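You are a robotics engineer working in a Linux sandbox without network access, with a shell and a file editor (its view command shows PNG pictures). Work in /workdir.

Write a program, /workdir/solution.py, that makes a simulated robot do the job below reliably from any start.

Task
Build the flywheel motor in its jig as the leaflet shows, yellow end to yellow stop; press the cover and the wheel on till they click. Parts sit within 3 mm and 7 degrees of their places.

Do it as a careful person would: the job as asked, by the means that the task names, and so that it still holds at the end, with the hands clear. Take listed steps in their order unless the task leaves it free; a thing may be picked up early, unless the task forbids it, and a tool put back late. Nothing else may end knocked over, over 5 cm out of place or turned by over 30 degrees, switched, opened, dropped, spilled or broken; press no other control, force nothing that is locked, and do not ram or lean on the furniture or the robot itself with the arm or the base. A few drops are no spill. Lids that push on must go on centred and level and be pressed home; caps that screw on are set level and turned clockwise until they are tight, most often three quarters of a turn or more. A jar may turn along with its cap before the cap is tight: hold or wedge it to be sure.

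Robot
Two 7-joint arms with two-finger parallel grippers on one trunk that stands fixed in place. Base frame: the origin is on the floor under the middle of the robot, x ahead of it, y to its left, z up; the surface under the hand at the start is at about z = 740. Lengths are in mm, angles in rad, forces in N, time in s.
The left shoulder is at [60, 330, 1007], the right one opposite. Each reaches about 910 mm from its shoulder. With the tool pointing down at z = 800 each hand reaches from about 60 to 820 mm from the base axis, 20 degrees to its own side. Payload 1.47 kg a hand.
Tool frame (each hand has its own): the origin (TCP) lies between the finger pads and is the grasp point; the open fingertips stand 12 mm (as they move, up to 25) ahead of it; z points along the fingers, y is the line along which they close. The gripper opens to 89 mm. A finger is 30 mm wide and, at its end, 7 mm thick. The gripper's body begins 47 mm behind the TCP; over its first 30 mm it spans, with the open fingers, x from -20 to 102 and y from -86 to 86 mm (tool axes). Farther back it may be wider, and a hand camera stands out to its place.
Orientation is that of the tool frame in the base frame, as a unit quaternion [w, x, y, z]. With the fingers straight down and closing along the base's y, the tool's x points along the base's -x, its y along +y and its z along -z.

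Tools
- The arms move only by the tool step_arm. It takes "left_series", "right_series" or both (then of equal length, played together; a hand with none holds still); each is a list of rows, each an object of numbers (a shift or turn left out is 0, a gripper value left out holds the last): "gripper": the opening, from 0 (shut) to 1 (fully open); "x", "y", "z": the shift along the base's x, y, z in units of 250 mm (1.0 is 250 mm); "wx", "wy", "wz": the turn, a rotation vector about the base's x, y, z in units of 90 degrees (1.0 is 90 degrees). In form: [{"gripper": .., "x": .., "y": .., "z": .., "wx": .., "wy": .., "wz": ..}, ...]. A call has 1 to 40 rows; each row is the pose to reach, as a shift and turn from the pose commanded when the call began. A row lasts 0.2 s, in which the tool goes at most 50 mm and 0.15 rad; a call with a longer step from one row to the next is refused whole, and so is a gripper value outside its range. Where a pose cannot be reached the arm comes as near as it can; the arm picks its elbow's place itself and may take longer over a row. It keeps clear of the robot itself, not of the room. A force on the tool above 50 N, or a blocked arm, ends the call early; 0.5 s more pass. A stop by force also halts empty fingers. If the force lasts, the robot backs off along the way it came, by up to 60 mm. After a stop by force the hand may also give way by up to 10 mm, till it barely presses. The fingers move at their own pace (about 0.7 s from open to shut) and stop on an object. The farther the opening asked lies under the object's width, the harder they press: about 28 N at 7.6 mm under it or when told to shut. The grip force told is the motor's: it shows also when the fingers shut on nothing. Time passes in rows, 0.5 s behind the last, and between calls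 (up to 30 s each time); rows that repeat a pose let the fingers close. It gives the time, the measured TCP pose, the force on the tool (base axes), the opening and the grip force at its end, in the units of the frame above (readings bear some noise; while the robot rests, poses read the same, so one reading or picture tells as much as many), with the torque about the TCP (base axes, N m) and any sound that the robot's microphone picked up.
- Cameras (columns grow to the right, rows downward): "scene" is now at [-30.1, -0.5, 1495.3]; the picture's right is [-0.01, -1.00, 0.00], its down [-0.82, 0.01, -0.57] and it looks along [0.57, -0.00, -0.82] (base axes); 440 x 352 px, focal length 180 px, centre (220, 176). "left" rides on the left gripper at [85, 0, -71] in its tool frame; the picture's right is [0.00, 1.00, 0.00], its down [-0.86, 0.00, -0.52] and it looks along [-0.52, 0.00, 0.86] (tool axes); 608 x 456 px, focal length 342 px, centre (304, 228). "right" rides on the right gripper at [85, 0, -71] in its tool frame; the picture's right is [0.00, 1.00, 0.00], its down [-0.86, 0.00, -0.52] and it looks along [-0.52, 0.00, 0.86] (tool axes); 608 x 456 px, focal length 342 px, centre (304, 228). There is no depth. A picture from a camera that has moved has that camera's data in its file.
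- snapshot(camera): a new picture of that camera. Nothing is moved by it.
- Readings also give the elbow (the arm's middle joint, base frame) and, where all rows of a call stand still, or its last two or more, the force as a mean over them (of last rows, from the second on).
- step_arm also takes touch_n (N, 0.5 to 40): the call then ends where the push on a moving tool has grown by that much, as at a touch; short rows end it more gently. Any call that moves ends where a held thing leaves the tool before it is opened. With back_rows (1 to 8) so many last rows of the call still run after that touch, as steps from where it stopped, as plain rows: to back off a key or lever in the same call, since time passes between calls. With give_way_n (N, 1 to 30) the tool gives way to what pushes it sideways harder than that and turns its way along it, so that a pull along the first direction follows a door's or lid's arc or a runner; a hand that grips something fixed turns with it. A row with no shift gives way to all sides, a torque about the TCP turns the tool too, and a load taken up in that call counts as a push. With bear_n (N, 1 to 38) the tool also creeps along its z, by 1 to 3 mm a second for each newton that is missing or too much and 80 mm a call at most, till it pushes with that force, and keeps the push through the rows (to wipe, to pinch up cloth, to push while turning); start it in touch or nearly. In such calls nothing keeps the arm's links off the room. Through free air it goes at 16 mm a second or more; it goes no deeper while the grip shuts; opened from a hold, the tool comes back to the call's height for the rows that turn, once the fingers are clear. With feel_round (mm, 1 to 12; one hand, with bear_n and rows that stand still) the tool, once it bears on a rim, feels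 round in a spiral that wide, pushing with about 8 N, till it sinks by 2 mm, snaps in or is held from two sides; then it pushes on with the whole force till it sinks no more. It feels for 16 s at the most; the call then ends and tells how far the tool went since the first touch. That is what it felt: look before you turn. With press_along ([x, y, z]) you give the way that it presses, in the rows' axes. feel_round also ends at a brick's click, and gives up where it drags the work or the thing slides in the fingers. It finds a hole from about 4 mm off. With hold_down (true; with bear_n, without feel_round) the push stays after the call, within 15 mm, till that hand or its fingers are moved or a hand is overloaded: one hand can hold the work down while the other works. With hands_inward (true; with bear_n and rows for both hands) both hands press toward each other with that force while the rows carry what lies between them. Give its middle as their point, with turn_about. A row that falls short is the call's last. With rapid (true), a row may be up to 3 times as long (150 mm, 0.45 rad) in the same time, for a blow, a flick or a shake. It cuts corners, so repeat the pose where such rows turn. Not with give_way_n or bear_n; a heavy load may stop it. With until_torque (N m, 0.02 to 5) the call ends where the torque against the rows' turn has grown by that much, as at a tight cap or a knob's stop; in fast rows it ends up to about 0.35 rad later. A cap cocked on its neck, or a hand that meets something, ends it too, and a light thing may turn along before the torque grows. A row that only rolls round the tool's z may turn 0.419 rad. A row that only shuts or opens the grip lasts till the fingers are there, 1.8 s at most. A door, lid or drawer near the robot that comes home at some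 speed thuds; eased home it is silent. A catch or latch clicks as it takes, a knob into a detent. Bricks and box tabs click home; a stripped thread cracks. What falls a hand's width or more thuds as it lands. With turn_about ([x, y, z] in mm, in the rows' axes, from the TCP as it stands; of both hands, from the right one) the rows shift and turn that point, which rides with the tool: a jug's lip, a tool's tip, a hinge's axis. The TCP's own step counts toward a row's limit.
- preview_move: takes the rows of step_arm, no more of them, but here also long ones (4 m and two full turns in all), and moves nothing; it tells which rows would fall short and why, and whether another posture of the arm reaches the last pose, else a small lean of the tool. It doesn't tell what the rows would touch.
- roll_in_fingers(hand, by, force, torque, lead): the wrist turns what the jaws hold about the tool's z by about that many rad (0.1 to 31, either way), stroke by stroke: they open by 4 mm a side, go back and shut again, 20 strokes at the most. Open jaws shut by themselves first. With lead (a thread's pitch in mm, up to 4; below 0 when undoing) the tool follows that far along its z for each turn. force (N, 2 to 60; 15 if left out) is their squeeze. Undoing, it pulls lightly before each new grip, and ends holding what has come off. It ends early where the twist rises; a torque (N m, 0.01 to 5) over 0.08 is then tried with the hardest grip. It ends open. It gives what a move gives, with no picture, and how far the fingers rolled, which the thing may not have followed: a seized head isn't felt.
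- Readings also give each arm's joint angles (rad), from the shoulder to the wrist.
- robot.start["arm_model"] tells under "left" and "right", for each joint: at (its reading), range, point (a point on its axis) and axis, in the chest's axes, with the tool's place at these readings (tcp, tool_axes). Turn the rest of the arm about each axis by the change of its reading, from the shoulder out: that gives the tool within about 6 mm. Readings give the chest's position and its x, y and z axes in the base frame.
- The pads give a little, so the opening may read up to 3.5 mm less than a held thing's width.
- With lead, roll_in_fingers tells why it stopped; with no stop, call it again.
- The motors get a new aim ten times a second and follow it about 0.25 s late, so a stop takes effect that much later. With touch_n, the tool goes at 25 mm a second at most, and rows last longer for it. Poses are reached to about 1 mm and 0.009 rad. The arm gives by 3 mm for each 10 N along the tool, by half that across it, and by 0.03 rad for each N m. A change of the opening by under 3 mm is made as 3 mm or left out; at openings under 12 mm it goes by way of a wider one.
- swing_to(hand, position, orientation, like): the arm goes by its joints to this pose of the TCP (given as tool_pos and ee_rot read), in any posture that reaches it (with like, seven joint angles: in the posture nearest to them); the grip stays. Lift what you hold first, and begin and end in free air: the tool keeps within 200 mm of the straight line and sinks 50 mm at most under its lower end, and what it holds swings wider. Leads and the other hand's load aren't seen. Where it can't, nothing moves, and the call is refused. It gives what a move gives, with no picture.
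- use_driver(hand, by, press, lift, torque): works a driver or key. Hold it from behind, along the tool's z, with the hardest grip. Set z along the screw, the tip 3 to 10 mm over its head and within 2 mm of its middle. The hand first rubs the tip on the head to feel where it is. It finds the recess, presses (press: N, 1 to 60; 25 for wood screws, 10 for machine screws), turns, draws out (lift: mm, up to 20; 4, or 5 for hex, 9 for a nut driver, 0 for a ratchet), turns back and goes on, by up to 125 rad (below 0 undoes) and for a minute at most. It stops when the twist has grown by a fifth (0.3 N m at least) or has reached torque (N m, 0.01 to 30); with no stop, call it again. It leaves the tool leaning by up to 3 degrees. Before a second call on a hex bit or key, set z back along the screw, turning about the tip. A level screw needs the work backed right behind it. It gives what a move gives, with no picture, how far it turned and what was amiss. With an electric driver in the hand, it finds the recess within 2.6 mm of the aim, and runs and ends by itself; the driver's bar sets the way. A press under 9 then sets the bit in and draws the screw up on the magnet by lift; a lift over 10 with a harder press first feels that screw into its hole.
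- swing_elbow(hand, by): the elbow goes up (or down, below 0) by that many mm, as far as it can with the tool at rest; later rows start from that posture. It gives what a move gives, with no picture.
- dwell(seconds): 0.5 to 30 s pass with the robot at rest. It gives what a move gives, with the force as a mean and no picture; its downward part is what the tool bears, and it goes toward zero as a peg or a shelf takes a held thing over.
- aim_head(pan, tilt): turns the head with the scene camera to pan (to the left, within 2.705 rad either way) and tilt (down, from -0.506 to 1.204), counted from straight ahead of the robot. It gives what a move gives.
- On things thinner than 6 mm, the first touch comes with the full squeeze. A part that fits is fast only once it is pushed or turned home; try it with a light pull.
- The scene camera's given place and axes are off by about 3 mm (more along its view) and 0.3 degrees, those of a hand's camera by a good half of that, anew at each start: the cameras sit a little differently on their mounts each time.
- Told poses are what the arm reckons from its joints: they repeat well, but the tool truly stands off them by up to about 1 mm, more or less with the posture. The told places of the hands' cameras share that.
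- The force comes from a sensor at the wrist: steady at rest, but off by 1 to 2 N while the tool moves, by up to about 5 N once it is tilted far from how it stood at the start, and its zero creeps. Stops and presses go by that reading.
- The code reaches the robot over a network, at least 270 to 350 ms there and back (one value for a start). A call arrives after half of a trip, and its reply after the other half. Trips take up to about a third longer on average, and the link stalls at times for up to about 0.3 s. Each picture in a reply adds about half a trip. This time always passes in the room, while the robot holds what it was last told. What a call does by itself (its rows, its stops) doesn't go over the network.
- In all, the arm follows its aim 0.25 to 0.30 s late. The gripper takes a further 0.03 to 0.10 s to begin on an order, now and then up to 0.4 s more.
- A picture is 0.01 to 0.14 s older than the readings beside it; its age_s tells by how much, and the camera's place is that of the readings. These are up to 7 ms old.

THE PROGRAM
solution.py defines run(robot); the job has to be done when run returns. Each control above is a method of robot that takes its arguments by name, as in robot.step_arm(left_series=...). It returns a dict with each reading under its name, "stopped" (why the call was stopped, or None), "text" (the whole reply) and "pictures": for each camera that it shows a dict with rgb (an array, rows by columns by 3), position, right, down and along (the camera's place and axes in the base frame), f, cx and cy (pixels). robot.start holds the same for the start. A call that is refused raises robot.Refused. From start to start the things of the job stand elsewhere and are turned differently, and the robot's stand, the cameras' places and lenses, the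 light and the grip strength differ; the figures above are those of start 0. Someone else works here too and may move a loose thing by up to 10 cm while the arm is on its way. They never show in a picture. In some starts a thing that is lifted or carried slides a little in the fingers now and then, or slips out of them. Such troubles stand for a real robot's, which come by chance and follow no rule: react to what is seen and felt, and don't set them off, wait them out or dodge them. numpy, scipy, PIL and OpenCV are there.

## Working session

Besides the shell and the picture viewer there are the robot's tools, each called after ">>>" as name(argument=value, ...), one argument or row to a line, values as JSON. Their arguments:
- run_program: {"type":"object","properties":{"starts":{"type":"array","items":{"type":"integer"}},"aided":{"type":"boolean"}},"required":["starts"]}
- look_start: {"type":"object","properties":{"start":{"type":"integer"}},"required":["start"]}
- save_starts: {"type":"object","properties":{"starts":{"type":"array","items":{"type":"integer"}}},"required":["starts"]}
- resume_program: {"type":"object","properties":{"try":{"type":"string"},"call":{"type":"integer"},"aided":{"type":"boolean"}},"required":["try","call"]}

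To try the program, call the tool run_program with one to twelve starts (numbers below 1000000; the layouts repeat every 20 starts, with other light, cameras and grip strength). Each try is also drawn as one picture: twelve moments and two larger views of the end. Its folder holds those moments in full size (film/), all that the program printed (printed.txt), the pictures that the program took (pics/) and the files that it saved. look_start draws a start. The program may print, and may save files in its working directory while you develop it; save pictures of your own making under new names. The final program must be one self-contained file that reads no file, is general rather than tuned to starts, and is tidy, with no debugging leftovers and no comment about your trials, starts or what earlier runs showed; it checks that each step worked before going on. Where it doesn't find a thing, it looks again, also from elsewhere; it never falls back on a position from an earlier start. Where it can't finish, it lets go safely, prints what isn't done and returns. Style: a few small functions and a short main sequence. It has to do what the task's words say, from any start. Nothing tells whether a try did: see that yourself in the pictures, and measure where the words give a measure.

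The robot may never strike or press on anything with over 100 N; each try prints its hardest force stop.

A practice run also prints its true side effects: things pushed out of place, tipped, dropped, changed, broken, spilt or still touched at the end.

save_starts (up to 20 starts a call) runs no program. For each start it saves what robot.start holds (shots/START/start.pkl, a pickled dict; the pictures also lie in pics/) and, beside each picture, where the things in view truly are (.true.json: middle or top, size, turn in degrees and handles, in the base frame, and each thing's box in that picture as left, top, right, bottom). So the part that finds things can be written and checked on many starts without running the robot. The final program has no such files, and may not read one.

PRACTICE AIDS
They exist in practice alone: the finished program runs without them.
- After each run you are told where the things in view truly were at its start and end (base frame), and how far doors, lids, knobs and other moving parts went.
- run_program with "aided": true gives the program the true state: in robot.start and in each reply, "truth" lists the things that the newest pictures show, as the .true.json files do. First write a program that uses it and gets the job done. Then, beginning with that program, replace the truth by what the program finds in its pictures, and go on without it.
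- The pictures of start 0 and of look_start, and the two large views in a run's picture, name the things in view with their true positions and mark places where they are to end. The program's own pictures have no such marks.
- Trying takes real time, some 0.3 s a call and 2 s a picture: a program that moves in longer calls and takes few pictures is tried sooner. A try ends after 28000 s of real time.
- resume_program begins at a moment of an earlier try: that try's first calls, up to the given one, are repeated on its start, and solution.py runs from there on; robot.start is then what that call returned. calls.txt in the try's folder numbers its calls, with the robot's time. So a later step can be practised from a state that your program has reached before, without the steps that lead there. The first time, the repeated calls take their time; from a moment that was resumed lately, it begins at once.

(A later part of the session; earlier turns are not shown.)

View /workdir/view/a.png

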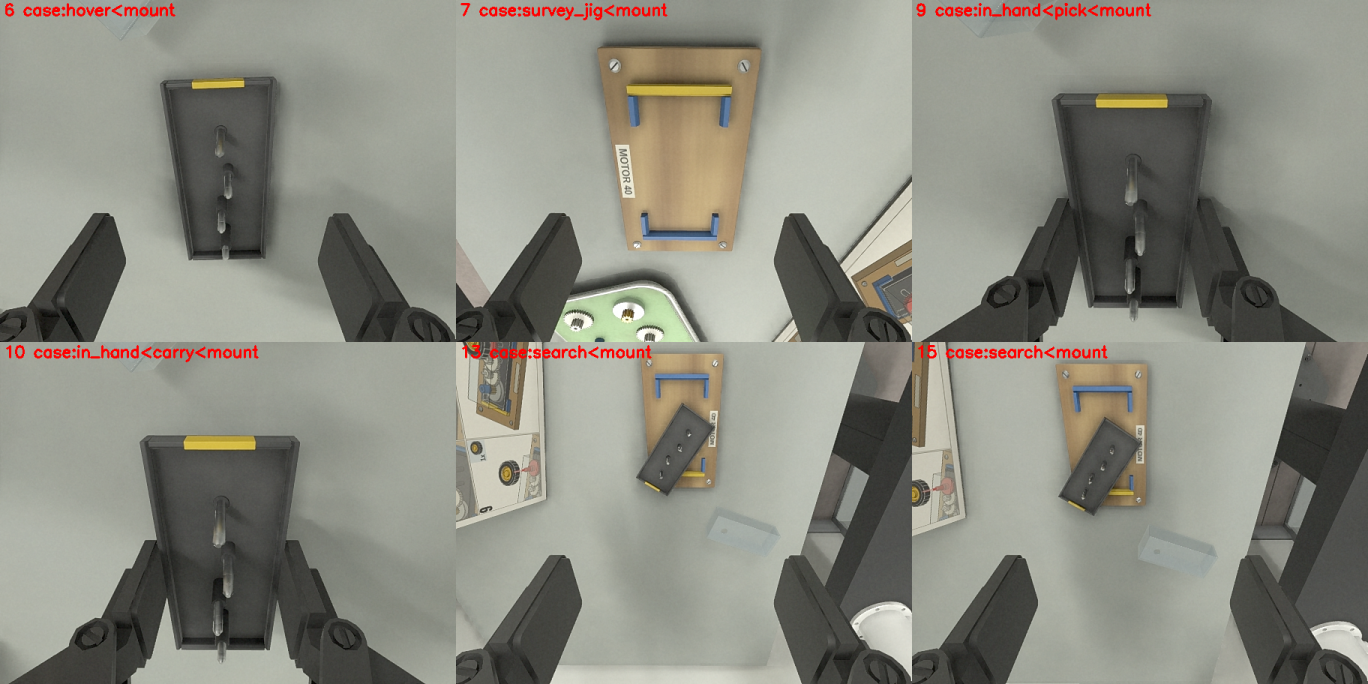

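>>> run_program(
  starts=[0,1,3,4,5,6],
  aided=true,
)

```text
start 0: the program ran to its end; ended at 181 s after 123 calls; force stops 0; side effects: none; picture: runs/013_start0/film.png
truly, at the start (base frame, mm): motor case middle [421.0, -2.0, 755.0], turned -55.0 degrees; flywheel middle [491.0, -183.0, 751.0], turned -59.0 degrees; double gear middle [525.0, -233.0, 750.0], turned -19.0 degrees; double gear middle [435.0, -220.0, 750.0], turned 21.0 degrees; drive gear middle [553.0, -286.0, 757.0], turned 61.0 degrees; collar middle [462.0, -268.0, 750.0], turned -59.0 degrees; motor cover middle [534.0, 201.0, 756.0], turned 123.0 degrees; road wheel middle [494.0, -317.0, 751.0], turned -59.0 degrees; gear tray middle [495.0, -251.0, 748.0], turned -59.0 degrees
truly, at the end (base frame, mm): motor case middle [550.0, 10.0, 765.0], turned -90.0 degrees; flywheel middle [491.0, -183.0, 751.0], turned -59.0 degrees; double gear middle [525.0, -233.0, 750.0], turned -19.0 degrees; double gear middle [435.0, -220.0, 750.0], turned 21.0 degrees; drive gear middle [553.0, -286.0, 757.0], turned 61.0 degrees; motor cover middle [534.0, 201.0, 756.0], turned 123.0 degrees; road wheel middle [494.0, -317.0, 751.0], turned -59.0 degrees; gear tray middle [495.0, -251.0, 748.0], turned -59.0 degrees
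-182.2  775.7] yaw -90.0 err [-73.5  36.8  38. ] F [-0.1, -0.1, 0.4] op 28.1 q 1.3,0.1,-0.8,2.5,0.1,0.6,-1.2 el [-285 1297]   
  162 r flywheel:level<travel<search to [ 491.  -182.2  850. ] yaw -90.0 err [-73.4  36.7  38. ] F [-0.1, -0.1, 0.2] op 28.1 q 1.4,-0.2,-0.9,2.4,-0.2,0.9,-1.0 el [-356 1301]   
  164 r flywheel:travel<search<mount to [ 580.2 -141.  1040. ] yaw -90.0 err [-73.1  36.4  37.5] F [-0.2, 0.0, 0.2] op 88.8 q 1.3,0.1,-0.9,1.6,0.1,1.4,-1.2 el [-276 1294]   
  look 35 flywheel:search<mount
  166 r flywheel:travel<search<mount to [ 480.2 -141.  1040. ] yaw -90.0 err [-73.7  36.7  37.8] F [0.1, -0.1, 0.4] op 88.8 q 1.4,-0.3,-0.7,2.0,-0.2,1.4,-0.8 el [-387 1298]   
  look 36 flywheel:search<mount
      match yellow [ 488.23 -311.02  744.      0.  ] 0.429
  168 r flywheel:travel<search<mount to [ 550.2    9.  1040. ] yaw -90.0 err [-72.8  36.9  38.4] F [-0.1, -0.5, 1.0] op 88.8 q 1.3,0.4,-0.8,1.3,0.3,1.5,-1.0 el [-197 1263]   
  look 37 flywheel:search<mount
  170 r flywheel:travel<search<mount to [ 450.2    9.  1040. ] yaw -90.0 err [-73.5  36.9  37.6] F [0.0, -0.3, 0.4] op 88.8 q 1.5,0.1,-0.7,1.7,0.0,1.4,-0.7 el [-273 1297]   
  look 38 flywheel:search<mount
      match yellow [ 492.23 -185.02  744.      0.  ] 0.776
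  173 r flywheel:travel<hover<mount  to [ 492.2 -185.   850. ] yaw -90.0 err [-73.7  36.4  37.4] F [-0.2, -0.1, 0.3] op 88.8 q 1.4,-0.2,-0.9,2.4,-0.2,0.9,-0.9 el [-362 1301]   
  174 r flywheel:travel<hover<mount  to [ 492.2 -185.   800. ] yaw -90.0 err [-73.6  37.3  38. ] F [0.0, -0.1, 0.4] op 88.8 q 1.5,-0.0,-1.0,2.5,-0.0,0.7,-1.1 el [-312 1300]   
  look 39 flywheel:hover<mount
      match yellow [ 491.23 -183.02  744.      0.  ] 0.877
      match shade [ 491.23 -182.62  744.      0.  ] 0.821
  176 r flywheel:pick<mount          to [ 491.2 -182.6  800. ] yaw -90.0 err [-73.9  37.1  37.7] F [0.0, -0.3, 0.4] op 28.4 q 1.5,-0.0,-1.0,2.5,-0.0,0.7,-1.1 el [-312 1301]   
  178 r flywheel:level<pick<mount    to [ 491.2 -182.6  775.7] yaw -90.0 err [-73.6  36.7  37.4] F [0.0, -0.2, 0.6] op 28.4 q 1.4,0.1,-1.0,2.5,0.1,0.6,-1.2 el [-280 1296] {'touch_n': 5}  
  180 r flywheel:grip<pick<mount     to [ 491.2 -182.6  775.7] yaw -90.0 err [-73.7  36.6  37.4] F [-0.1, -0.3, 0.5] op 0.0 q 1.4,0.1,-1.0,2.5,0.1,0.6,-1.2 el [-280 1296]   
  181 r flywheel:grip<pick<mount     to [ 491.2 -182.6  775.7] yaw -90.0 err [-73.7  36.6  37.4] F [-0.2, -0.1, 0.5] op 28.1 q 1.4,0.1,-1.0,2.5,0.1,0.6,-1.2 el [-280 1296]   
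Not done: the flywheel did not go on

start 1: the program ran to its end; ended at 433 s after 243 calls; force stops 0; side effects: none; picture: runs/013_start1/film.png
truly, at the start (base frame, mm): motor case middle [573.0, 144.0, 755.0], turned 103.0 degrees; flywheel middle [584.0, -246.0, 751.0], turned -94.0 degrees; double gear middle [581.0, -306.0, 750.0], turned -54.0 degrees; double gear middle [516.0, -243.0, 750.0], turned -14.0 degrees; drive gear middle [573.0, -366.0, 757.0], turned 26.0 degrees; collar middle [511.0, -298.0, 750.0], turned -94.0 degrees; motor cover middle [540.0, 279.0, 756.0], turned 8.0 degrees; road wheel middle [507.0, -356.0, 751.0], turned -94.0 degrees; gear tray middle [546.0, -303.0, 748.0], turned -94.0 degrees
truly, at the end (base frame, mm): motor case middle [550.0, -40.0, 765.0], turned -90.0 degrees; flywheel middle [551.0, -6.0, 761.0], turned -96.0 degrees; double gear middle [581.0, -306.0, 750.0], turned -54.0 degrees; double gear middle [578.0, -247.0, 750.0], turned -23.0 degrees; drive gear middle [573.0, -366.0, 757.0], turned 26.0 degrees; collar middle [511.0, -298.0, 750.0], turned -94.0 degrees; motor cover middle [540.0, 279.0, 756.0], turned 8.0 degrees; road wheel middle [507.0, -356.0, 751.0], turned -94.0 degrees; gear tray middle [546.0, -303.0, 748.0], turned -94.0 degrees; leaflet middle [869.0, 0.0, 873.0], turned -87.0 degrees
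8 el [-217 1239]   
  407 r first gear:level<pick<mount  to [ 576.4 -247.   774.7] yaw -90.0 err [ 0.3 -0.3 -1.2] F [-1.2, -1.1, 0.0] op 27.5 q 0.8,0.6,-0.7,2.0,0.6,0.7,-1.8 el [-209 1227] {'touch_n': 5}  
  408 r first gear:grip<pick<mount   to [ 576.4 -247.   774.7] yaw -90.0 err [ 0.4 -0.  -0.9] F [-0.9, -0.3, 0.4] op 9.9 q 0.8,0.6,-0.7,2.0,0.6,0.8,-1.8 el [-208 1227]   
  look 74 first gear:in_hand<pick<mount
      match shade [ 577.  -246.2  744.     0. ] 0.357
      in_hand first gear [ -0.8   0.2 -29.8   0. ]
  411 r first gear:level<carry<mount to [ 576.4 -247.   818.8] yaw -90.0 err [ 0.2  0.6 -0.2] F [-0.8, 0.0, 0.0] op 9.9 q 0.9,0.5,-0.8,2.0,0.5,0.8,-1.7 el [-221 1246]   
  look 75 first gear:in_hand<carry<mount
      match shade [ 576.8 -245.6  788.8    0. ] 0.371
      in_hand first gear [ -0.8   0.2 -29.8   0. ]
  414 r first gear:carry<mount       to [554.7 -27.8 818.8] yaw -90.1 err [ 0.5 -0.2 -0.8] F [-0.5, -0.9, -0.1] op 9.9 q 1.1,0.7,-0.7,1.7,0.5,0.9,-1.3 el [-157 1215]   
  look 76 first gear:in_hand<mount
      match shade [555.4 -27.2 788.2   0. ] 0.454
      in_hand first gear [ -0.8   0.2 -29.8   0. ]
  417 r first gear:level<lower<mount to [554.7 -27.8 788.7] yaw -90.1 err [ 0.9  0.3 22. ] F [-0.4, 0.0, 1.0] op 9.9 q 1.1,0.7,-0.6,1.7,0.5,0.9,-1.3 el [-155 1212] {'touch_n': 4} STOP stopped in row 7 (right hand): touch 
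  420 r first gear:level<lower<mount to [554.7 -27.8 788.7] yaw -90.1 err [ 1.2  0.5 22. ] F [-0.4, 0.2, 1.2] op 9.9 q 1.1,0.7,-0.6,1.7,0.5,0.9,-1.3 el [-156 1212] {'touch_n': 9} STOP stopped in row 7 (right hand): touch 
  421 r first gear:level<carry<mount to [554.7 -27.8 818.8] yaw -90.1 err [-0.   0.4 -0.3] F [-0.6, -0.2, 0.2] op 9.9 q 1.1,0.6,-0.7,1.7,0.5,0.9,-1.3 el [-158 1216]   
  look 77 first gear:in_hand<carry<mount
      match shade [554.9 -26.6 788.7   0. ] 0.406
      in_hand first gear [ -0.8   0.2 -29.8   0. ]
  424 r first gear:carry<mount       to [ 576.8 -247.   818.8] yaw -90.0 err [0.4 0.5 0.2] F [-0.7, -0.1, 0.5] op 9.9 q 0.8,0.5,-0.7,2.0,0.5,0.8,-1.7 el [-223 1246]   
  432 r first gear:level<lower<mount to [ 576.8 -247.   771.8] yaw -90.0 err [0.9 0.5 2.2] F [-0.6, -0.3, 0.9] op 9.9 q 0.8,0.6,-0.7,2.0,0.5,0.7,-1.8 el [-215 1229] {'touch_n': 4} STOP stopped in row 32 (right hand): touch 
  433 r first gear:grip<mount        to [ 576.8 -247.   774. ] yaw -90.0 err [ 0.8  0.5 -0.1] F [-0.7, -0.2, 0.7] op 24.4 q 0.8,0.6,-0.7,2.0,0.5,0.7,-1.8 el [-215 1229]   
Not done: the first gear did not go on

start 3: the program ran to its end; ended at 189 s after 109 calls; force stops 0; side effects: motor flywheel is still touched; picture: runs/013_start3/film.png
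truly, at the start (base frame, mm): motor case middle [540.0, 305.0, 755.0], turned 156.0 degrees; flywheel middle [606.0, -159.0, 751.0], turned -109.0 degrees; double gear middle [589.0, -217.0, 750.0], turned -69.0 degrees; double gear middle [541.0, -139.0, 750.0], turned -29.0 degrees; drive gear middle [567.0, -273.0, 757.0], turned 11.0 degrees; collar middle [523.0, -191.0, 750.0], turned -109.0 degrees; motor cover middle [513.0, 154.0, 756.0], turned 64.0 degrees; road wheel middle [505.0, -247.0, 751.0], turned -109.0 degrees; gear tray middle [556.0, -206.0, 748.0], turned -109.0 degrees; leaflet middle [908.0, 81.0, 873.0], turned -81.0 degrees
truly, at the end (base frame, mm): motor case middle [610.0, -187.0, 768.0], turned -90.0 degrees; flywheel middle [610.0, -154.0, 759.0], turned -116.0 degrees; double gear middle [541.0, -139.0, 750.0], turned -29.0 degrees; drive gear middle [567.0, -273.0, 757.0], turned 11.0 degrees; collar middle [523.0, -191.0, 750.0], turned -109.0 degrees; motor cover middle [513.0, 154.0, 756.0], turned 64.0 degrees; road wheel middle [505.0, -247.0, 751.0], turned -109.0 degrees; gear tray middle [556.0, -206.0, 748.0], turned -109.0 degrees; leaflet middle [908.0, 81.0, 873.0], turned -81.0 degrees
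mount
      match yellow [ 610.   -156.37  744.      0.  ] 0.637
  167 r flywheel:travel<hover<mount  to [ 610.  -156.4  850. ] yaw -90.0 err [0.2 0.5 0.4] F [0.1, 0.1, -0.1] op 88.8 q -0.3,0.6,0.7,1.7,-0.5,1.0,-1.0 el [-352 1227]   
  169 r flywheel:travel<hover<mount  to [ 610.  -156.4  800. ] yaw -90.0 err [0.6 0.9 0.1] F [0.3, 0.3, 0.0] op 88.8 q -0.3,0.7,0.7,1.8,-0.5,0.9,-0.9 el [-355 1208]   
  look 30 flywheel:hover<mount
      match yellow [ 608.   -157.37  744.      0.  ] 0.85
      match shade [ 608.2  -158.77  744.      0.  ] 0.391
  172 r flywheel:pick<mount          to [ 608.2 -158.8  800. ] yaw -90.0 err [ 0.4  0.5 -0.6] F [0.1, 0.3, 0.0] op 27.5 q -0.3,0.7,0.7,1.8,-0.5,0.9,-0.9 el [-357 1210]   
  174 r flywheel:level<pick<mount    to [ 608.2 -158.8  775.7] yaw -90.0 err [0.9 0.9 8.3] F [0.0, 0.0, 0.8] op 27.5 q -0.3,0.7,0.7,1.8,-0.6,0.9,-0.9 el [-356 1203] {'touch_n': 5} STOP stopped in row 9 (right hand): touch 
  176 r flywheel:level<travel<search to [ 608.2 -158.8  850. ] yaw -90.0 err [-0.8  0.6 -0.2] F [-0.1, 0.1, -0.4] op 27.5 q -0.3,0.6,0.7,1.7,-0.5,1.0,-1.0 el [-355 1229]   
  178 r flywheel:travel<search<mount to [ 630.  -140.4 1040. ] yaw -90.0 err [-0.5  0.8  0.1] F [0.1, 0.2, -0.2] op 88.8 q -0.2,0.6,0.7,1.2,-0.4,1.5,-1.1 el [-326 1236]   
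  look 31 flywheel:search<mount
  180 r flywheel:travel<search<mount to [ 530.  -140.4 1040. ] yaw -90.0 err [-0.2  0.2  0.1] F [-0.1, 0.5, -0.1] op 88.8 q -0.4,0.1,0.8,1.7,-0.1,1.3,-1.1 el [-323 1292]   
  look 32 flywheel:search<mount
      match yellow [ 610.   -156.37  744.      0.  ] 0.66
  182 r flywheel:travel<hover<mount  to [ 610.  -156.4  850. ] yaw -90.0 err [0.4 1.6 0.2] F [0.1, 0.1, 0.2] op 88.8 q -0.3,0.6,0.7,1.7,-0.5,1.0,-1.0 el [-351 1227]   
  184 r flywheel:travel<hover<mount  to [ 610.  -156.4  800. ] yaw -90.0 err [ 0.2  0.6 -0.5] F [0.1, 0.2, 0.1] op 88.8 q -0.2,0.7,0.6,1.8,-0.5,0.9,-0.9 el [-351 1210]   
  look 33 flywheel:hover<mount
      match yellow [ 609.   -157.37  744.      0.  ] 0.851
      match shade [ 609.   -159.37  744.      0.  ] 0.41
  186 r flywheel:pick<mount          to [ 609.  -159.4  800. ] yaw -90.0 err [ 0.   0.1 -0.1] F [0.2, 0.2, 0.2] op 28.5 q -0.3,0.7,0.6,1.8,-0.5,0.9,-0.9 el [-352 1211]   
  189 r flywheel:level<pick<mount    to [ 609.  -159.4  775.7] yaw -90.0 err [0.4 1.  8.1] F [0.2, 0.3, 0.3] op 28.5 q -0.2,0.7,0.6,1.8,-0.5,0.9,-0.9 el [-351 1205] {'touch_n': 5} STOP stopped in row 9 (right hand): touch 
Not done: the flywheel did not go on

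start 4: the program ran to its end; ended at 418 s after 239 calls; force stops 0; side effects: none; picture: runs/013_start4/film.png
truly, at the start (base frame, mm): motor case middle [594.0, 216.0, 755.0], turned -1.0 degrees; flywheel middle [672.0, -216.0, 751.0], turned -125.0 degrees; double gear middle [639.0, -266.0, 750.0], turned -85.0 degrees; double gear middle [615.0, -178.0, 750.0], turned -45.0 degrees; drive gear middle [602.0, -313.0, 757.0], turned -5.0 degrees; collar middle [583.0, -223.0, 750.0], turned -125.0 degrees; motor cover middle [475.0, 318.0, 756.0], turned -151.0 degrees; road wheel middle [549.0, -271.0, 751.0], turned -125.0 degrees; gear tray middle [610.0, -246.0, 748.0], turned -125.0 degrees
truly, at the end (base frame, mm): motor case middle [601.0, 10.0, 765.0], turned -90.0 degrees; flywheel middle [600.0, 44.0, 761.0], turned -121.0 degrees; double gear middle [643.0, -266.0, 750.0], turned -68.0 degrees; double gear middle [604.0, 21.0, 767.0], turned -46.0 degrees; drive gear middle [602.0, -313.0, 757.0], turned -5.0 degrees; collar middle [583.0, -223.0, 750.0], turned -125.0 degrees; motor cover middle [475.0, 318.0, 756.0], turned -151.0 degrees; road wheel middle [550.0, -271.0, 751.0], turned -125.0 degrees; gear tray middle [610.0, -246.0, 748.0], turned -125.0 degrees; leaflet middle [908.0, 27.0, 873.0], turned -85.0 degrees; blue cub middle [569.0, -650.0, 762.0], turned -90.0 degrees; header card middle [723.0, -690.0, 801.0], turned -90.0 degrees; yellow cub middle [569.0, -700.0, 762.0], turned -76.0 degrees; cub tray middle [570.0, -700.0, 748.0], turned -90.0 degrees

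  392 r second gear:level<pick<mount to [ 641.7 -266.   774.7] yaw -90.0 err [0.6 0.  0.6] F [0.2, 0.0, 0.6] op 27.5 q -2.4,-0.8,2.3,1.7,0.7,0.9,-1.9 el [-189 1178] {'touch_n': 5}  
  393 r second gear:grip<pick<mount  to [ 641.7 -266.   774.7] yaw -90.0 err [0.5 0.  1. ] F [0.0, -0.4, 1.1] op 10.5 q -2.4,-0.8,2.3,1.7,0.7,0.9,-1.9 el [-189 1178]   
  look 70 second gear:in_hand<pick<mount
      match shade [ 642.2 -265.8  744.     0. ] 0.361
      in_hand second gear [ -0.2   0.  -31.7   0. ]
  395 r second gear:level<carry<moun to [ 641.7 -266.   820.7] yaw -90.0 err [-0.2  0.   0.4] F [0.0, 0.1, 0.2] op 10.5 q -2.3,-0.8,2.3,1.7,0.7,1.0,-1.9 el [-194 1196]   
  look 71 second gear:in_hand<carry<mount
      match shade [ 641.5 -265.8  789.4    0. ] 0.364
      in_hand second gear [ -0.2   0.  -31.7   0. ]
  399 r second gear:carry<mount      to [600.8   0.2 820.7] yaw -90.0 err [ 0.5  0.2 -0.2] F [0.1, 0.1, -0.7] op 10.5 q -2.0,-0.9,2.3,1.4,0.7,1.1,-1.4 el [-124 1164]   
  look 72 second gear:in_hand<mount
      match shade [601.3   0.6 788.8   0. ] 0.421
      in_hand second gear [ -0.2   0.  -31.7   0. ]
  402 r second gear:level<lower<moun to [600.8   0.2 795.9] yaw -90.0 err [ 0.7  0.1 16.5] F [-0.2, 0.3, 0.9] op 10.5 q -2.0,-0.9,2.4,1.4,0.7,1.1,-1.4 el [-123 1161] {'touch_n': 4} STOP stopped in row 10 (right hand): touch 
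  405 r second gear:level<lower<moun to [600.8   0.2 795.9] yaw -90.0 err [ 1.   0.4 16.5] F [-0.6, 0.0, 1.0] op 10.5 q -2.0,-0.9,2.4,1.4,0.7,1.1,-1.4 el [-123 1161] {'touch_n': 9} STOP stopped in row 8 (right hand): touch 
  406 r second gear:level<carry<moun to [600.8   0.2 820.7] yaw -90.0 err [ 0.5  0.1 -0.2] F [-0.1, 0.1, -0.2] op 10.5 q -2.0,-0.9,2.3,1.4,0.7,1.1,-1.4 el [-124 1164]   
  look 73 second gear:in_hand<carry<mount
      match shade [601.3   0.5 788.8   0. ] 0.423
      in_hand second gear [ -0.2   0.  -31.7   0. ]
  409 r second gear:carry<mount      to [ 642.2 -266.   820.7] yaw -90.0 err [ 0.4  0.3 -0.5] F [0.2, 0.1, -0.2] op 10.5 q -2.3,-0.8,2.3,1.7,0.7,1.0,-1.9 el [-192 1193]   
  417 r second gear:level<lower<moun to [ 642.2 -266.   773.7] yaw -90.0 err [0.3 0.  2. ] F [-0.2, -0.3, 0.5] op 10.5 q -2.4,-0.8,2.3,1.7,0.7,0.9,-1.9 el [-189 1177] {'touch_n': 4} STOP stopped in row 32 (right hand): touch 
  418 r second gear:grip<mount       to [ 642.2 -266.   775.7] yaw -90.0 err [ 0.3 -0.1  0. ] F [-0.7, -0.1, -0.1] op 24.5 q -2.4,-0.8,2.3,1.7,0.7,0.9,-1.9 el [-189 1177]   
Not done: the second gear did not go on

start 5: the program ran to its end; ended at 332 s after 189 calls; force stops 0; side effects: none; picture: runs/013_start5/film.png
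truly, at the start (base frame, mm): motor case middle [584.0, 415.0, 755.0], turned -34.0 degrees; flywheel middle [598.0, -64.0, 751.0], turned -95.0 degrees; double gear middle [594.0, -124.0, 750.0], turned -55.0 degrees; double gear middle [530.0, -59.0, 750.0], turned -15.0 degrees; drive gear middle [586.0, -183.0, 757.0], turned 25.0 degrees; collar middle [524.0, -114.0, 750.0], turned -95.0 degrees; motor cover middle [429.0, 248.0, 756.0], turned 143.0 degrees; road wheel middle [519.0, -173.0, 751.0], turned -95.0 degrees; gear tray middle [559.0, -120.0, 748.0], turned -95.0 degrees
truly, at the end (base frame, mm): motor case middle [551.0, 110.0, 765.0], turned -90.0 degrees; flywheel middle [551.0, 144.0, 761.0], turned -95.0 degrees; double gear middle [594.0, -124.0, 750.0], turned -55.0 degrees; double gear middle [526.0, -55.0, 750.0], turned -23.0 degrees; drive gear middle [586.0, -183.0, 757.0], turned 25.0 degrees; collar middle [524.0, -114.0, 750.0], turned -95.0 degrees; motor cover middle [429.0, 248.0, 756.0], turned 143.0 degrees; road wheel middle [519.0, -173.0, 751.0], turned -95.0 degrees; gear tray middle [559.0, -120.0, 748.0], turned -95.0 degrees; leaflet middle [811.0, 99.0, 873.0], turned -99.0 degrees
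[-0.2  0.3  0.1] F [0.2, -0.3, 0.2] op 27.5 q 0.5,0.5,0.1,1.9,-0.0,0.7,-1.0 el [-248 1247]   
  306 r first gear:level<pick<mount  to [525.4 -55.2 774.7] yaw -90.0 err [0.2 0.4 0.2] F [0.3, -0.3, 0.4] op 27.5 q 0.5,0.5,0.1,1.9,-0.1,0.7,-1.0 el [-243 1237] {'touch_n': 5}  
  308 r first gear:grip<pick<mount   to [525.4 -55.2 774.7] yaw -90.0 err [0.1 0.4 0.2] F [-0.2, -0.6, 2.6] op 9.9 q 0.5,0.5,0.1,1.9,-0.1,0.7,-1.0 el [-243 1237]   
  look 55 first gear:in_hand<pick<mount
      match shade [525.7 -54.8 744.    0. ] 0.514
      in_hand first gear [  0.    0.2 -30.9   0. ]
  310 r first gear:level<carry<mount to [525.4 -55.2 819.9] yaw -90.0 err [-0.7  0.3 -0.1] F [0.1, -0.1, 0.0] op 9.9 q 0.4,0.4,0.1,1.9,-0.0,0.8,-1.0 el [-253 1253]   
  look 56 first gear:in_hand<carry<mount
      match shade [524.7 -54.9 788.9   0. ] 0.482
      in_hand first gear [  0.    0.  -30.9   0. ]
  313 r first gear:carry<mount       to [554.6 123.2 819.9] yaw -90.0 err [-0.4  0.6 -0.1] F [0.2, -0.4, 0.1] op 9.9 q 0.7,0.9,0.1,1.2,-0.1,1.1,-0.8 el [-167 1158]   
  look 57 first gear:in_hand<mount
      match shade [554.4 123.8 788.9   0. ] 0.48
      in_hand first gear [ -0.    0.2 -30.9   0. ]
  316 r first gear:level<lower<mount to [554.6 123.2 789.8] yaw -90.0 err [-0.7  0.1 21.4] F [-0.1, -0.7, 0.6] op 9.9 q 0.7,0.9,0.1,1.2,-0.1,1.1,-0.8 el [-166 1156] {'touch_n': 4} STOP stopped in row 9 (right hand): touch 
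  319 r first gear:level<lower<mount to [554.6 123.2 789.8] yaw -90.0 err [-0.8 -0.2 21. ] F [-0.2, -1.1, 0.5] op 9.9 q 0.7,0.9,0.1,1.2,-0.1,1.1,-0.8 el [-166 1156] {'touch_n': 9} STOP stopped in row 8 (right hand): touch 
  320 r first gear:level<carry<mount to [554.6 123.2 819.9] yaw -90.0 err [-0.9  0.3  0.1] F [0.0, 0.1, 0.0] op 9.9 q 0.7,0.9,0.1,1.2,-0.1,1.1,-0.8 el [-167 1159]   
  look 58 first gear:in_hand<carry<mount
      match shade [553.9 123.5 789.1   0. ] 0.492
      in_hand first gear [ -0.    0.2 -30.9   0. ]
  323 r first gear:carry<mount       to [525.5 -54.8 819.9] yaw -90.0 err [-0.4  0.3  0.4] F [0.0, -0.3, 0.1] op 9.9 q 0.4,0.4,0.1,1.9,-0.1,0.8,-1.0 el [-256 1253]   
  330 r first gear:level<lower<mount to [525.5 -54.8 772.9] yaw -90.0 err [-0.2  0.7  1.9] F [-0.8, -0.7, 3.3] op 9.9 q 0.4,0.5,0.1,1.9,-0.1,0.7,-1.0 el [-247 1237] {'touch_n': 4}  
  332 r first gear:grip<mount        to [525.5 -54.8 772.9] yaw -90.0 err [-1.   0.6 -0.1] F [0.2, -0.3, 0.4] op 24.5 q 0.4,0.5,0.1,1.9,-0.1,0.7,-1.0 el [-247 1237]   
Not done: the first gear did not go on

start 6: the program ran to its end; ended at 185 s after 113 calls; force stops 0; side effects: motor flywheel is still touched; picture: runs/013_start6/film.png
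truly, at the start (base frame, mm): motor case middle [556.0, 304.0, 755.0], turned 171.0 degrees; flywheel middle [549.0, -180.0, 751.0], turned -87.0 degrees; double gear middle [554.0, -240.0, 750.0], turned -47.0 degrees; double gear middle [481.0, -185.0, 750.0], turned -7.0 degrees; drive gear middle [555.0, -300.0, 757.0], turned 33.0 degrees; collar middle [483.0, -240.0, 750.0], turned -87.0 degrees; motor cover middle [407.0, 92.0, 756.0], turned 116.0 degrees; road wheel middle [488.0, -299.0, 751.0], turned -87.0 degrees; gear tray middle [519.0, -241.0, 748.0], turned -87.0 degrees; leaflet middle [793.0, 37.0, 873.0], turned -80.0 degrees
truly, at the end (base frame, mm): motor case middle [550.0, 64.0, 769.0], turned -90.0 degrees; flywheel middle [550.0, -179.0, 751.0], turned -87.0 degrees; double gear middle [554.0, -240.0, 750.0], turned -47.0 degrees; double gear middle [481.0, -185.0, 750.0], turned -7.0 degrees; drive gear middle [555.0, -300.0, 757.0], turned 33.0 degrees; motor cover middle [407.0, 92.0, 756.0], turned 116.0 degrees; road wheel middle [488.0, -299.0, 751.0], turned -87.0 degrees; gear tray middle [520.0, -241.0, 748.0], turned -87.0 degrees; leaflet middle [821.0, 47.0, 873.0], turned -74.0 degrees
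 549.33 -179.29  744.      0.  ] 0.951
  162 r flywheel:pick<mount          to [ 549.3 -179.3  800. ] yaw -90.0 err [-24.   -2.8   0.2] F [-0.2, -0.3, 0.2] op 27.6 q 0.7,0.3,-0.4,2.2,0.2,0.7,-1.4 el [-250 1267]   
  165 r flywheel:level<pick<mount    to [ 549.3 -179.3  775.7] yaw -90.0 err [-24.1  -2.3   7.8] F [-0.7, -0.4, 1.6] op 27.6 q 0.7,0.4,-0.4,2.2,0.3,0.6,-1.4 el [-244 1261] {'touch_n': 5} STOP stopped in row 9 (right hand): touch 
  166 r flywheel:level<travel<search to [ 549.3 -179.3  850. ] yaw -90.0 err [-25.4  -3.   -0.3] F [-0.7, 0.1, 0.1] op 27.6 q 0.8,0.2,-0.5,2.1,0.1,0.8,-1.4 el [-270 1281]   
  168 r flywheel:travel<search<mount to [ 580.1  -90.1 1040. ] yaw -90.0 err [-24.6  -2.5  -1. ] F [-0.1, 0.0, -0.2] op 88.8 q 0.8,0.3,-0.4,1.5,0.1,1.4,-1.2 el [-260 1279]   
  look 33 flywheel:search<mount
  170 r flywheel:travel<search<mount to [ 480.1  -90.1 1040. ] yaw -90.0 err [-25.3  -2.4  -0.5] F [-0.2, 0.0, 0.1] op 88.8 q 0.9,-0.1,-0.3,1.9,-0.0,1.3,-1.0 el [-320 1303]   
  look 34 flywheel:search<mount
      match yellow [590.13  -6.09 744.     0.  ] 0.44
  172 r flywheel:travel<search<mount to [ 550.1   59.9 1040. ] yaw -90.0 err [-25.   -2.8  -1.1] F [-0.1, -0.1, -0.6] op 88.8 q 0.9,0.5,-0.3,1.2,0.2,1.5,-1.0 el [-197 1244]   
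  look 35 flywheel:search<mount
  174 r flywheel:travel<search<mount to [ 450.1   59.9 1040. ] yaw -90.0 err [-24.6  -2.4  -0.7] F [-0.4, 0.0, 0.1] op 88.8 q 1.1,0.2,-0.3,1.6,0.1,1.3,-0.8 el [-248 1286]   
  look 36 flywheel:search<mount
      match yellow [ 548.13 -178.09  744.      0.  ] 0.823
  178 r flywheel:travel<hover<mount  to [ 548.1 -178.1  850. ] yaw -90.0 err [-24.7  -2.5  -0.5] F [-0.3, 0.0, -0.1] op 88.8 q 0.8,0.2,-0.5,2.1,0.2,0.8,-1.4 el [-267 1281]   
  180 r flywheel:travel<hover<mount  to [ 548.1 -178.1  800. ] yaw -90.0 err [-24.9  -2.4  -0.5] F [-0.2, -0.1, 0.5] op 88.8 q 0.7,0.3,-0.4,2.2,0.2,0.7,-1.4 el [-249 1267]   
  look 37 flywheel:hover<mount
      match yellow [ 550.13 -179.09  744.      0.  ] 0.905
      match shade [ 549.53 -178.89  744.      0.  ] 0.967
  182 r flywheel:pick<mount          to [ 549.5 -178.9  800. ] yaw -90.0 err [-25.5  -2.6  -1.1] F [-0.3, -0.3, 0.2] op 27.6 q 0.7,0.3,-0.4,2.2,0.2,0.7,-1.4 el [-249 1267]   
  184 r flywheel:level<pick<mount    to [ 549.5 -178.9  775.7] yaw -90.0 err [-24.2  -1.3   7.6] F [-0.2, -0.3, 2.4] op 27.6 q 0.7,0.4,-0.4,2.2,0.3,0.6,-1.5 el [-244 1261] {'touch_n': 5} STOP stopped in row 9 (right hand): touch 
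Not done: the flywheel did not go on
```

```bash
cd /workdir; for d in runs/013*; do echo == $d; grep -E "STOP|Not done|snap|thud" $d/printed.txt | sed -E 's/ q [-0-9.,]+ el \[[^]]*\]//; s/; the commanded pose is now the measured one//' | cut -c1-220; done
```

```text
== runs/013_start0
   46 l case:level<lower<mount       to [549.7   9.  772.9] yaw 89.9 err [0.2 0.3 1.2] F [-0.2, 0.0, 0.5] op 54.0 {'touch_n': 4} STOP stopped in row 22 (left hand): touch 
Not done: the flywheel did not go on
== runs/013_start1
  111 r flywheel:level<lower<mount   to [552.   -5.  783.6] yaw -90.1 err [ 0.5  0.1 29.6] F [0.3, 0.0, 0.6] op 10.8 {'touch_n': 4} STOP stopped in row 9 (right hand): touch 
  114 r flywheel:level<lower<mount   to [552.   -5.  783.6] yaw -90.1 err [ 0.7  0.3 29.5] F [0.2, -0.1, 0.5] op 10.8 {'touch_n': 9} STOP stopped in row 8 (right hand): touch 
  126 r flywheel:level<lower<mount   to [ 583.8 -245.8  774. ] yaw -90.0 err [0.4 0.  2.1] F [-0.3, -0.3, 0.2] op 10.8 {'touch_n': 4} STOP stopped in row 32 (right hand): touch 
  156 r flywheel:level<lower<mount   to [552.   -5.2 783.3] yaw -90.1 err [-0.4 -0.3 28.4] F [-0.6, -0.7, -0.3] op 10.8 {'touch_n': 4} STOP stopped in row 8 (right hand): touch 
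  158 r flywheel:level<lower<mount   to [552.   -5.2 783.3] yaw -90.1 err [-0.5 -0.5 27.7] F [-1.0, -0.6, 0.4] op 10.8 {'touch_n': 9} STOP stopped in row 7 (right hand): touch 
  171 r flywheel:level<lower<mount   to [ 584.3 -246.3  773.7] yaw -90.0 err [-0.1  0.6  1.9] F [-0.2, 0.3, 0.0] op 10.8 {'touch_n': 4} STOP stopped in row 32 (right hand): touch 
  202 r flywheel:level<lower<mount   to [552.   -4.8 783.3] yaw -90.1 err [-0.5  0.4 29. ] F [-0.5, -0.7, 0.2] op 10.8 {'touch_n': 4} STOP stopped in row 8 (right hand): touch 
  242 r first gear:level<lower<mount to [554.7 -26.6 790.3] yaw -90.1 err [ 0.1  0.8 22.3] F [-0.5, -0.2, 0.6] op 10.3 {'touch_n': 4} STOP stopped in row 8 (right hand): touch 
  244 r first gear:level<lower<mount to [554.7 -26.6 790.3] yaw -90.1 err [ 0.5  1.  22.2] F [-0.2, 0.3, 0.6] op 10.3 {'touch_n': 9} STOP stopped in row 8 (right hand): touch 
  256 r first gear:level<lower<mount to [ 515.7 -241.4  773.4] yaw -90.0 err [-0.2  0.1  2.2] F [-0.4, -0.1, 0.1] op 10.3 {'touch_n': 4} STOP stopped in row 32 (right hand): touch 
  283 r first gear:level<lower<mount to [554.9 -27.  789.6] yaw -90.1 err [ 0.1  1.  22. ] F [-0.4, -0.1, 0.9] op 10.3 {'touch_n': 4} STOP stopped in row 7 (right hand): touch 
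  285 r first gear:level<lower<mount to [554.9 -27.  789.6] yaw -90.1 err [ 1.2  0.6 21.9] F [-0.5, -0.1, 1.0] op 10.3 {'touch_n': 9} STOP stopped in row 7 (right hand): touch 
  297 r first gear:level<lower<mount to [ 515.7 -242.   772.7] yaw -90.0 err [0.3 0.9 1.9] F [-0.6, -0.4, 0.3] op 10.3 {'touch_n': 4} STOP stopped in row 32 (right hand): touch 
  325 r first gear:level<lower<mount to [554.7 -26.6 789.7] yaw -90.1 err [ 0.8  1.  22.2] F [-0.6, -0.2, 0.8] op 10.3 {'touch_n': 4} STOP stopped in row 9 (right hand): touch 
  327 r first gear:level<lower<mount to [554.7 -26.6 789.7] yaw -90.1 err [ 0.7  1.2 22.2] F [-0.6, 0.0, 0.7] op 10.3 {'touch_n': 9} STOP stopped in row 8 (right hand): touch 
  339 r first gear:level<lower<mount to [ 516.  -240.7  772.8] yaw -90.0 err [0.6 0.5 2.2] F [-0.7, -0.2, 0.6] op 10.3 {'touch_n': 4} STOP stopped in row 32 (right hand): touch 
  377 r first gear:level<lower<mount to [554.7 -26.6 790. ] yaw -90.1 err [ 0.3  0.6 21.7] F [-0.6, -0.5, 1.0] op 9.9 {'touch_n': 4} STOP stopped in row 8 (right hand): touch 
  380 r first gear:level<lower<mount to [554.7 -26.6 790. ] yaw -90.1 err [ 0.8  0.8 21.9] F [-0.6, -0.1, 1.0] op 9.9 {'touch_n': 9} STOP stopped in row 7 (right hand): touch 
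  392 r first gear:level<lower<mount to [ 575.8 -246.5  773.1] yaw -90.0 err [1.1 0.4 2.1] F [-0.7, -0.4, 0.7] op 9.9 {'touch_n': 4} STOP stopped in row 32 (right hand): touch 
  417 r first gear:level<lower<mount to [554.7 -27.8 788.7] yaw -90.1 err [ 0.9  0.3 22. ] F [-0.4, 0.0, 1.0] op 9.9 {'touch_n': 4} STOP stopped in row 7 (right hand): touch 
  420 r first gear:level<lower<mount to [554.7 -27.8 788.7] yaw -90.1 err [ 1.2  0.5 22. ] F [-0.4, 0.2, 1.2] op 9.9 {'touch_n': 9} STOP stopped in row 7 (right hand): touch 
  432 r first gear:level<lower<mount to [ 576.8 -247.   771.8] yaw -90.0 err [0.9 0.5 2.2] F [-0.6, -0.3, 0.9] op 9.9 {'touch_n': 4} STOP stopped in row 32 (right hand): touch 
Not done: the first gear did not go on
== runs/013_start3
   50 l case:level<lower<mount       to [599.9  13.1 780.2] yaw 270.2 err [ 0.4 -0.2  3.8] F [0.4, -0.1, 0.4] op 54.0 {'touch_n': 4} STOP stopped in row 21 (left hand): touch 
   97 r flywheel:level<lower<mount   to [600.2  47.7 783.4] yaw -89.2 err [0.1 0.8 7.1] F [0.1, 0.4, 0.7] op 10.5 {'touch_n': 4} STOP stopped in row 23 (right hand): touch 
  100 r flywheel:level<lower<mount   to [600.2  47.7 783.4] yaw -89.2 err [0.5 1.  7.1] F [-0.2, 0.0, 0.7] op 10.5 {'touch_n': 9} STOP stopped in row 8 (right hand): touch 
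  111 r flywheel:level<lower<mount   to [ 607.1 -157.4  773.8] yaw -90.0 err [ 0.5  0.5 18.5] F [0.1, 0.3, 0.6] op 10.5 {'touch_n': 4} STOP stopped in row 23 (right hand): touch 
  114 r flywheel:level<lower<mount   to [ 607.1 -157.4  773.8] yaw -90.0 err [ 0.5  1.2 16.5] F [0.1, 0.1, 2.7] op 10.5 {'touch_n': 9} STOP stopped in row 10 (right hand): touch 
  129 r flywheel:level<pick<mount    to [ 606.6 -162.6  775.7] yaw -90.0 err [0.4 0.9 8.5] F [0.0, 0.7, 0.6] op 27.5 {'touch_n': 5} STOP stopped in row 8 (right hand): touch 
  144 r flywheel:level<pick<mount    to [ 607.2 -161.   775.7] yaw -90.0 err [0.6 1.1 8.2] F [0.3, 0.2, 0.5] op 28.5 {'touch_n': 5} STOP stopped in row 9 (right hand): touch 
  158 r flywheel:level<pick<mount    to [ 607.8 -160.   775.7] yaw -90.0 err [0.1 0.9 8.5] F [0.1, 0.5, 0.2] op 27.5 {'touch_n': 5} STOP stopped in row 9 (right hand): touch 
  174 r flywheel:level<pick<mount    to [ 608.2 -158.8  775.7] yaw -90.0 err [0.9 0.9 8.3] F [0.0, 0.0, 0.8] op 27.5 {'touch_n': 5} STOP stopped in row 9 (right hand): touch 
  189 r flywheel:level<pick<mount    to [ 609.  -159.4  775.7] yaw -90.0 err [0.4 1.  8.1] F [0.2, 0.3, 0.3] op 28.5 {'touch_n': 5} STOP stopped in row 9 (right hand): touch 
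Not done: the flywheel did not go on
== runs/013_start4
  119 r first gear:level<lower<mount to [604.1  22.  789.8] yaw -90.1 err [ 0.3  0.1 22. ] F [0.1, -0.4, 0.5] op 10.9 {'touch_n': 4} STOP stopped in row 8 (right hand): touch 
  121 r first gear:level<lower<mount to [604.1  22.  789.8] yaw -90.1 err [ 1.   0.3 22.3] F [-0.3, -0.4, 0.8] op 10.9 {'touch_n': 9} STOP stopped in row 9 (right hand): touch 
  160 r first gear:level<lower<mount to [604.1  21.6 790.2] yaw -90.1 err [-0.5 -0.2 15.4] F [0.1, -0.2, 0.2] op 10.9 {'touch_n': 4} STOP stopped in row 12 (right hand): touch 
  196 r second gear:level<lower<moun to [600.8  -1.2 794.6] yaw -90.0 err [-0.1 -0.4 16. ] F [-0.1, -0.1, 0.0] op 10.5 {'touch_n': 4} STOP stopped in row 9 (right hand): touch 
  198 r second gear:level<lower<moun to [600.8  -1.2 794.6] yaw -90.0 err [-0.3 -0.5 15.7] F [-0.2, -0.7, 0.1] op 10.5 {'touch_n': 9} STOP stopped in row 7 (right hand): touch 
  211 r second gear:level<lower<moun to [ 639.5 -267.2  772.4] yaw -90.0 err [ 0.8 -0.4  1.8] F [0.4, -0.4, 0.3] op 10.5 {'touch_n': 4} STOP stopped in row 32 (right hand): touch 
  236 r second gear:level<lower<moun to [600.8  -0.8 794.4] yaw -90.0 err [ 0.4  0.  16.7] F [0.0, 0.4, 0.7] op 10.5 {'touch_n': 4} STOP stopped in row 9 (right hand): touch 
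  239 r second gear:level<lower<moun to [600.8  -0.8 794.4] yaw -90.0 err [ 0.4  0.2 16.7] F [-0.1, 0.3, 0.7] op 10.5 {'touch_n': 9} STOP stopped in row 8 (right hand): touch 
  277 r second gear:level<lower<moun to [600.8  -0.4 795.3] yaw -90.0 err [ 0.6  0.1 16.5] F [0.2, 0.3, 0.4] op 10.5 {'touch_n': 4} STOP stopped in row 8 (right hand): touch 
  280 r second gear:level<lower<moun to [600.8  -0.4 795.3] yaw -90.0 err [ 1.   0.3 16.6] F [0.3, 0.1, 0.3] op 10.5 {'touch_n': 9} STOP stopped in row 8 (right hand): touch 
  317 r second gear:level<lower<moun to [600.8   0.4 794.6] yaw -90.0 err [ 0.8  0.1 16.7] F [-0.2, -0.2, 0.2] op 10.5 {'touch_n': 4} STOP stopped in row 7 (right hand): touch 
  320 r second gear:level<lower<moun to [600.8   0.4 794.6] yaw -90.0 err [ 1.3  0.6 16.8] F [-0.3, -0.3, 0.7] op 10.5 {'touch_n': 9} STOP stopped in row 8 (right hand): touch 
  332 r second gear:level<lower<moun to [ 641.5 -266.1  772.4] yaw -90.0 err [0.5 0.6 2. ] F [0.2, -0.2, -0.1] op 10.5 {'touch_n': 4} STOP stopped in row 32 (right hand): touch 
  360 r second gear:level<lower<moun to [600.8   0.8 795.1] yaw -90.0 err [ 0.2 -0.3 16.7] F [0.0, -0.5, 0.3] op 10.5 {'touch_n': 4} STOP stopped in row 8 (right hand): touch 
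  363 r second gear:level<lower<moun to [600.8   0.8 795.1] yaw -90.0 err [ 0.6  0.1 16.8] F [0.2, -0.3, 0.3] op 10.5 {'touch_n': 9} STOP stopped in row 8 (right hand): touch 
  375 r second gear:level<lower<moun to [ 641.7 -265.   772.9] yaw -90.0 err [ 0.3 -0.1  2. ] F [-0.3, 0.3, 0.4] op 10.5 {'touch_n': 4} STOP stopped in row 32 (right hand): touch 
  402 r second gear:level<lower<moun to [600.8   0.2 795.9] yaw -90.0 err [ 0.7  0.1 16.5] F [-0.2, 0.3, 0.9] op 10.5 {'touch_n': 4} STOP stopped in row 10 (right hand): touch 
  405 r second gear:level<lower<moun to [600.8   0.2 795.9] yaw -90.0 err [ 1.   0.4 16.5] F [-0.6, 0.0, 1.0] op 10.5 {'touch_n': 9} STOP stopped in row 8 (right hand): touch 
  417 r second gear:level<lower<moun to [ 642.2 -266.   773.7] yaw -90.0 err [0.3 0.  2. ] F [-0.2, -0.3, 0.5] op 10.5 {'touch_n': 4} STOP stopped in row 32 (right hand): touch 
Not done: the second gear did not go on
== runs/013_start5
   47 l case:level<lower<mount       to [550.9 110.3 772.5] yaw 89.9 err [-0.2 -0.4  1.9] F [0.0, -0.9, 0.7] op 54.1 {'touch_n': 4} STOP stopped in row 22 (left hand): touch 
   83 r flywheel:level<lower<mount   to [550.7 145.6 783.1] yaw -90.0 err [-0.3 -0.2 26.8] F [-0.2, -0.6, -0.4] op 10.9 {'touch_n': 4} STOP stopped in row 9 (right hand): touch 
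  121 r first gear:level<lower<mount to [554.6 123.8 790.5] yaw -90.0 err [-0.7  0.1 21.4] F [0.0, -0.6, 0.0] op 10.5 {'touch_n': 4} STOP stopped in row 10 (right hand): touch 
  123 r first gear:level<lower<mount to [554.6 123.8 790.5] yaw -90.0 err [-0.4  0.6 20.6] F [0.1, -0.3, 0.2] op 10.5 {'touch_n': 9} STOP stopped in row 8 (right hand): touch 
  135 r first gear:level<lower<mount to [529.  -58.1 773.6] yaw -90.0 err [0.  0.7 2.7] F [0.2, -0.1, 0.3] op 10.5 {'touch_n': 4} STOP stopped in row 32 (right hand): touch 
  195 r first gear:level<lower<mount to [554.6 124.2 790.2] yaw -90.0 err [ 0.1  0.4 21.7] F [0.4, -0.1, 0.2] op 9.9 {'touch_n': 4} STOP stopped in row 8 (right hand): touch 
  197 r first gear:level<lower<mount to [554.6 124.2 790.2] yaw -90.0 err [-0.   0.8 21.7] F [0.3, -0.1, 0.6] op 9.9 {'touch_n': 9} STOP stopped in row 8 (right hand): touch 
  234 r first gear:level<lower<mount to [554.6 123.4 789.6] yaw -90.0 err [-0.5  0.1 21.3] F [0.4, -0.6, 0.1] op 9.9 {'touch_n': 4} STOP stopped in row 9 (right hand): touch 
  237 r first gear:level<lower<mount to [554.6 123.4 789.6] yaw -90.0 err [-0.6  0.1 21.3] F [0.2, -0.6, 0.2] op 9.9 {'touch_n': 9} STOP stopped in row 8 (right hand): touch 
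  248 r first gear:level<lower<mount to [526.4 -56.  772.7] yaw -90.0 err [-0.4  0.5  2.2] F [0.3, -0.1, 0.1] op 9.9 {'touch_n': 4} STOP stopped in row 32 (right hand): touch 
  274 r first gear:level<lower<mount to [554.6 123.4 789.6] yaw -90.0 err [-0.2  0.8 21.7] F [0.3, 0.0, 0.8] op 9.9 {'touch_n': 4} STOP stopped in row 8 (right hand): touch 
  277 r first gear:level<lower<mount to [554.6 123.4 789.6] yaw -90.0 err [ 0.3  1.1 21.7] F [0.5, -0.3, 1.2] op 9.9 {'touch_n': 9} STOP stopped in row 9 (right hand): touch 
  288 r first gear:level<lower<mount to [525.9 -55.6 772.7] yaw -90.0 err [-0.1  0.3  2. ] F [0.2, -0.4, 0.4] op 9.9 {'touch_n': 4} STOP stopped in row 32 (right hand): touch 
  316 r first gear:level<lower<mount to [554.6 123.2 789.8] yaw -90.0 err [-0.7  0.1 21.4] F [-0.1, -0.7, 0.6] op 9.9 {'touch_n': 4} STOP stopped in row 9 (right hand): touch 
  319 r first gear:level<lower<mount to [554.6 123.2 789.8] yaw -90.0 err [-0.8 -0.2 21. ] F [-0.2, -1.1, 0.5] op 9.9 {'touch_n': 9} STOP stopped in row 8 (right hand): touch 
Not done: the first gear did not go on
== runs/013_start6
  102 r flywheel:level<pick<mount    to [ 548.9 -178.7  775.7] yaw -90.0 err [-23.6  -3.1   7.6] F [-0.3, -0.3, 1.9] op 27.6 {'touch_n': 5} STOP stopped in row 8 (right hand): touch 
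  123 r flywheel:level<pick<mount    to [ 548.9 -179.1  775.7] yaw -90.0 err [-24.   -2.5   7.6] F [-0.9, 0.0, 2.3] op 27.6 {'touch_n': 5} STOP stopped in row 9 (right hand): touch 
  144 r flywheel:level<pick<mount    to [ 549.1 -178.9  775.7] yaw -90.0 err [-24.8  -2.    7.8] F [-0.2, 0.2, 1.0] op 28.3 {'touch_n': 5} STOP stopped in row 8 (right hand): touch 
  165 r flywheel:level<pick<mount    to [ 549.3 -179.3  775.7] yaw -90.0 err [-24.1  -2.3   7.8] F [-0.7, -0.4, 1.6] op 27.6 {'touch_n': 5} STOP stopped in row 9 (right hand): touch 
  184 r flywheel:level<pick<mount    to [ 549.5 -178.9  775.7] yaw -90.0 err [-24.2  -1.3   7.6] F [-0.2, -0.3, 2.4] op 27.6 {'touch_n': 5} STOP stopped in row 9 (right hand): touch 
Not done: the flywheel did not go on
```

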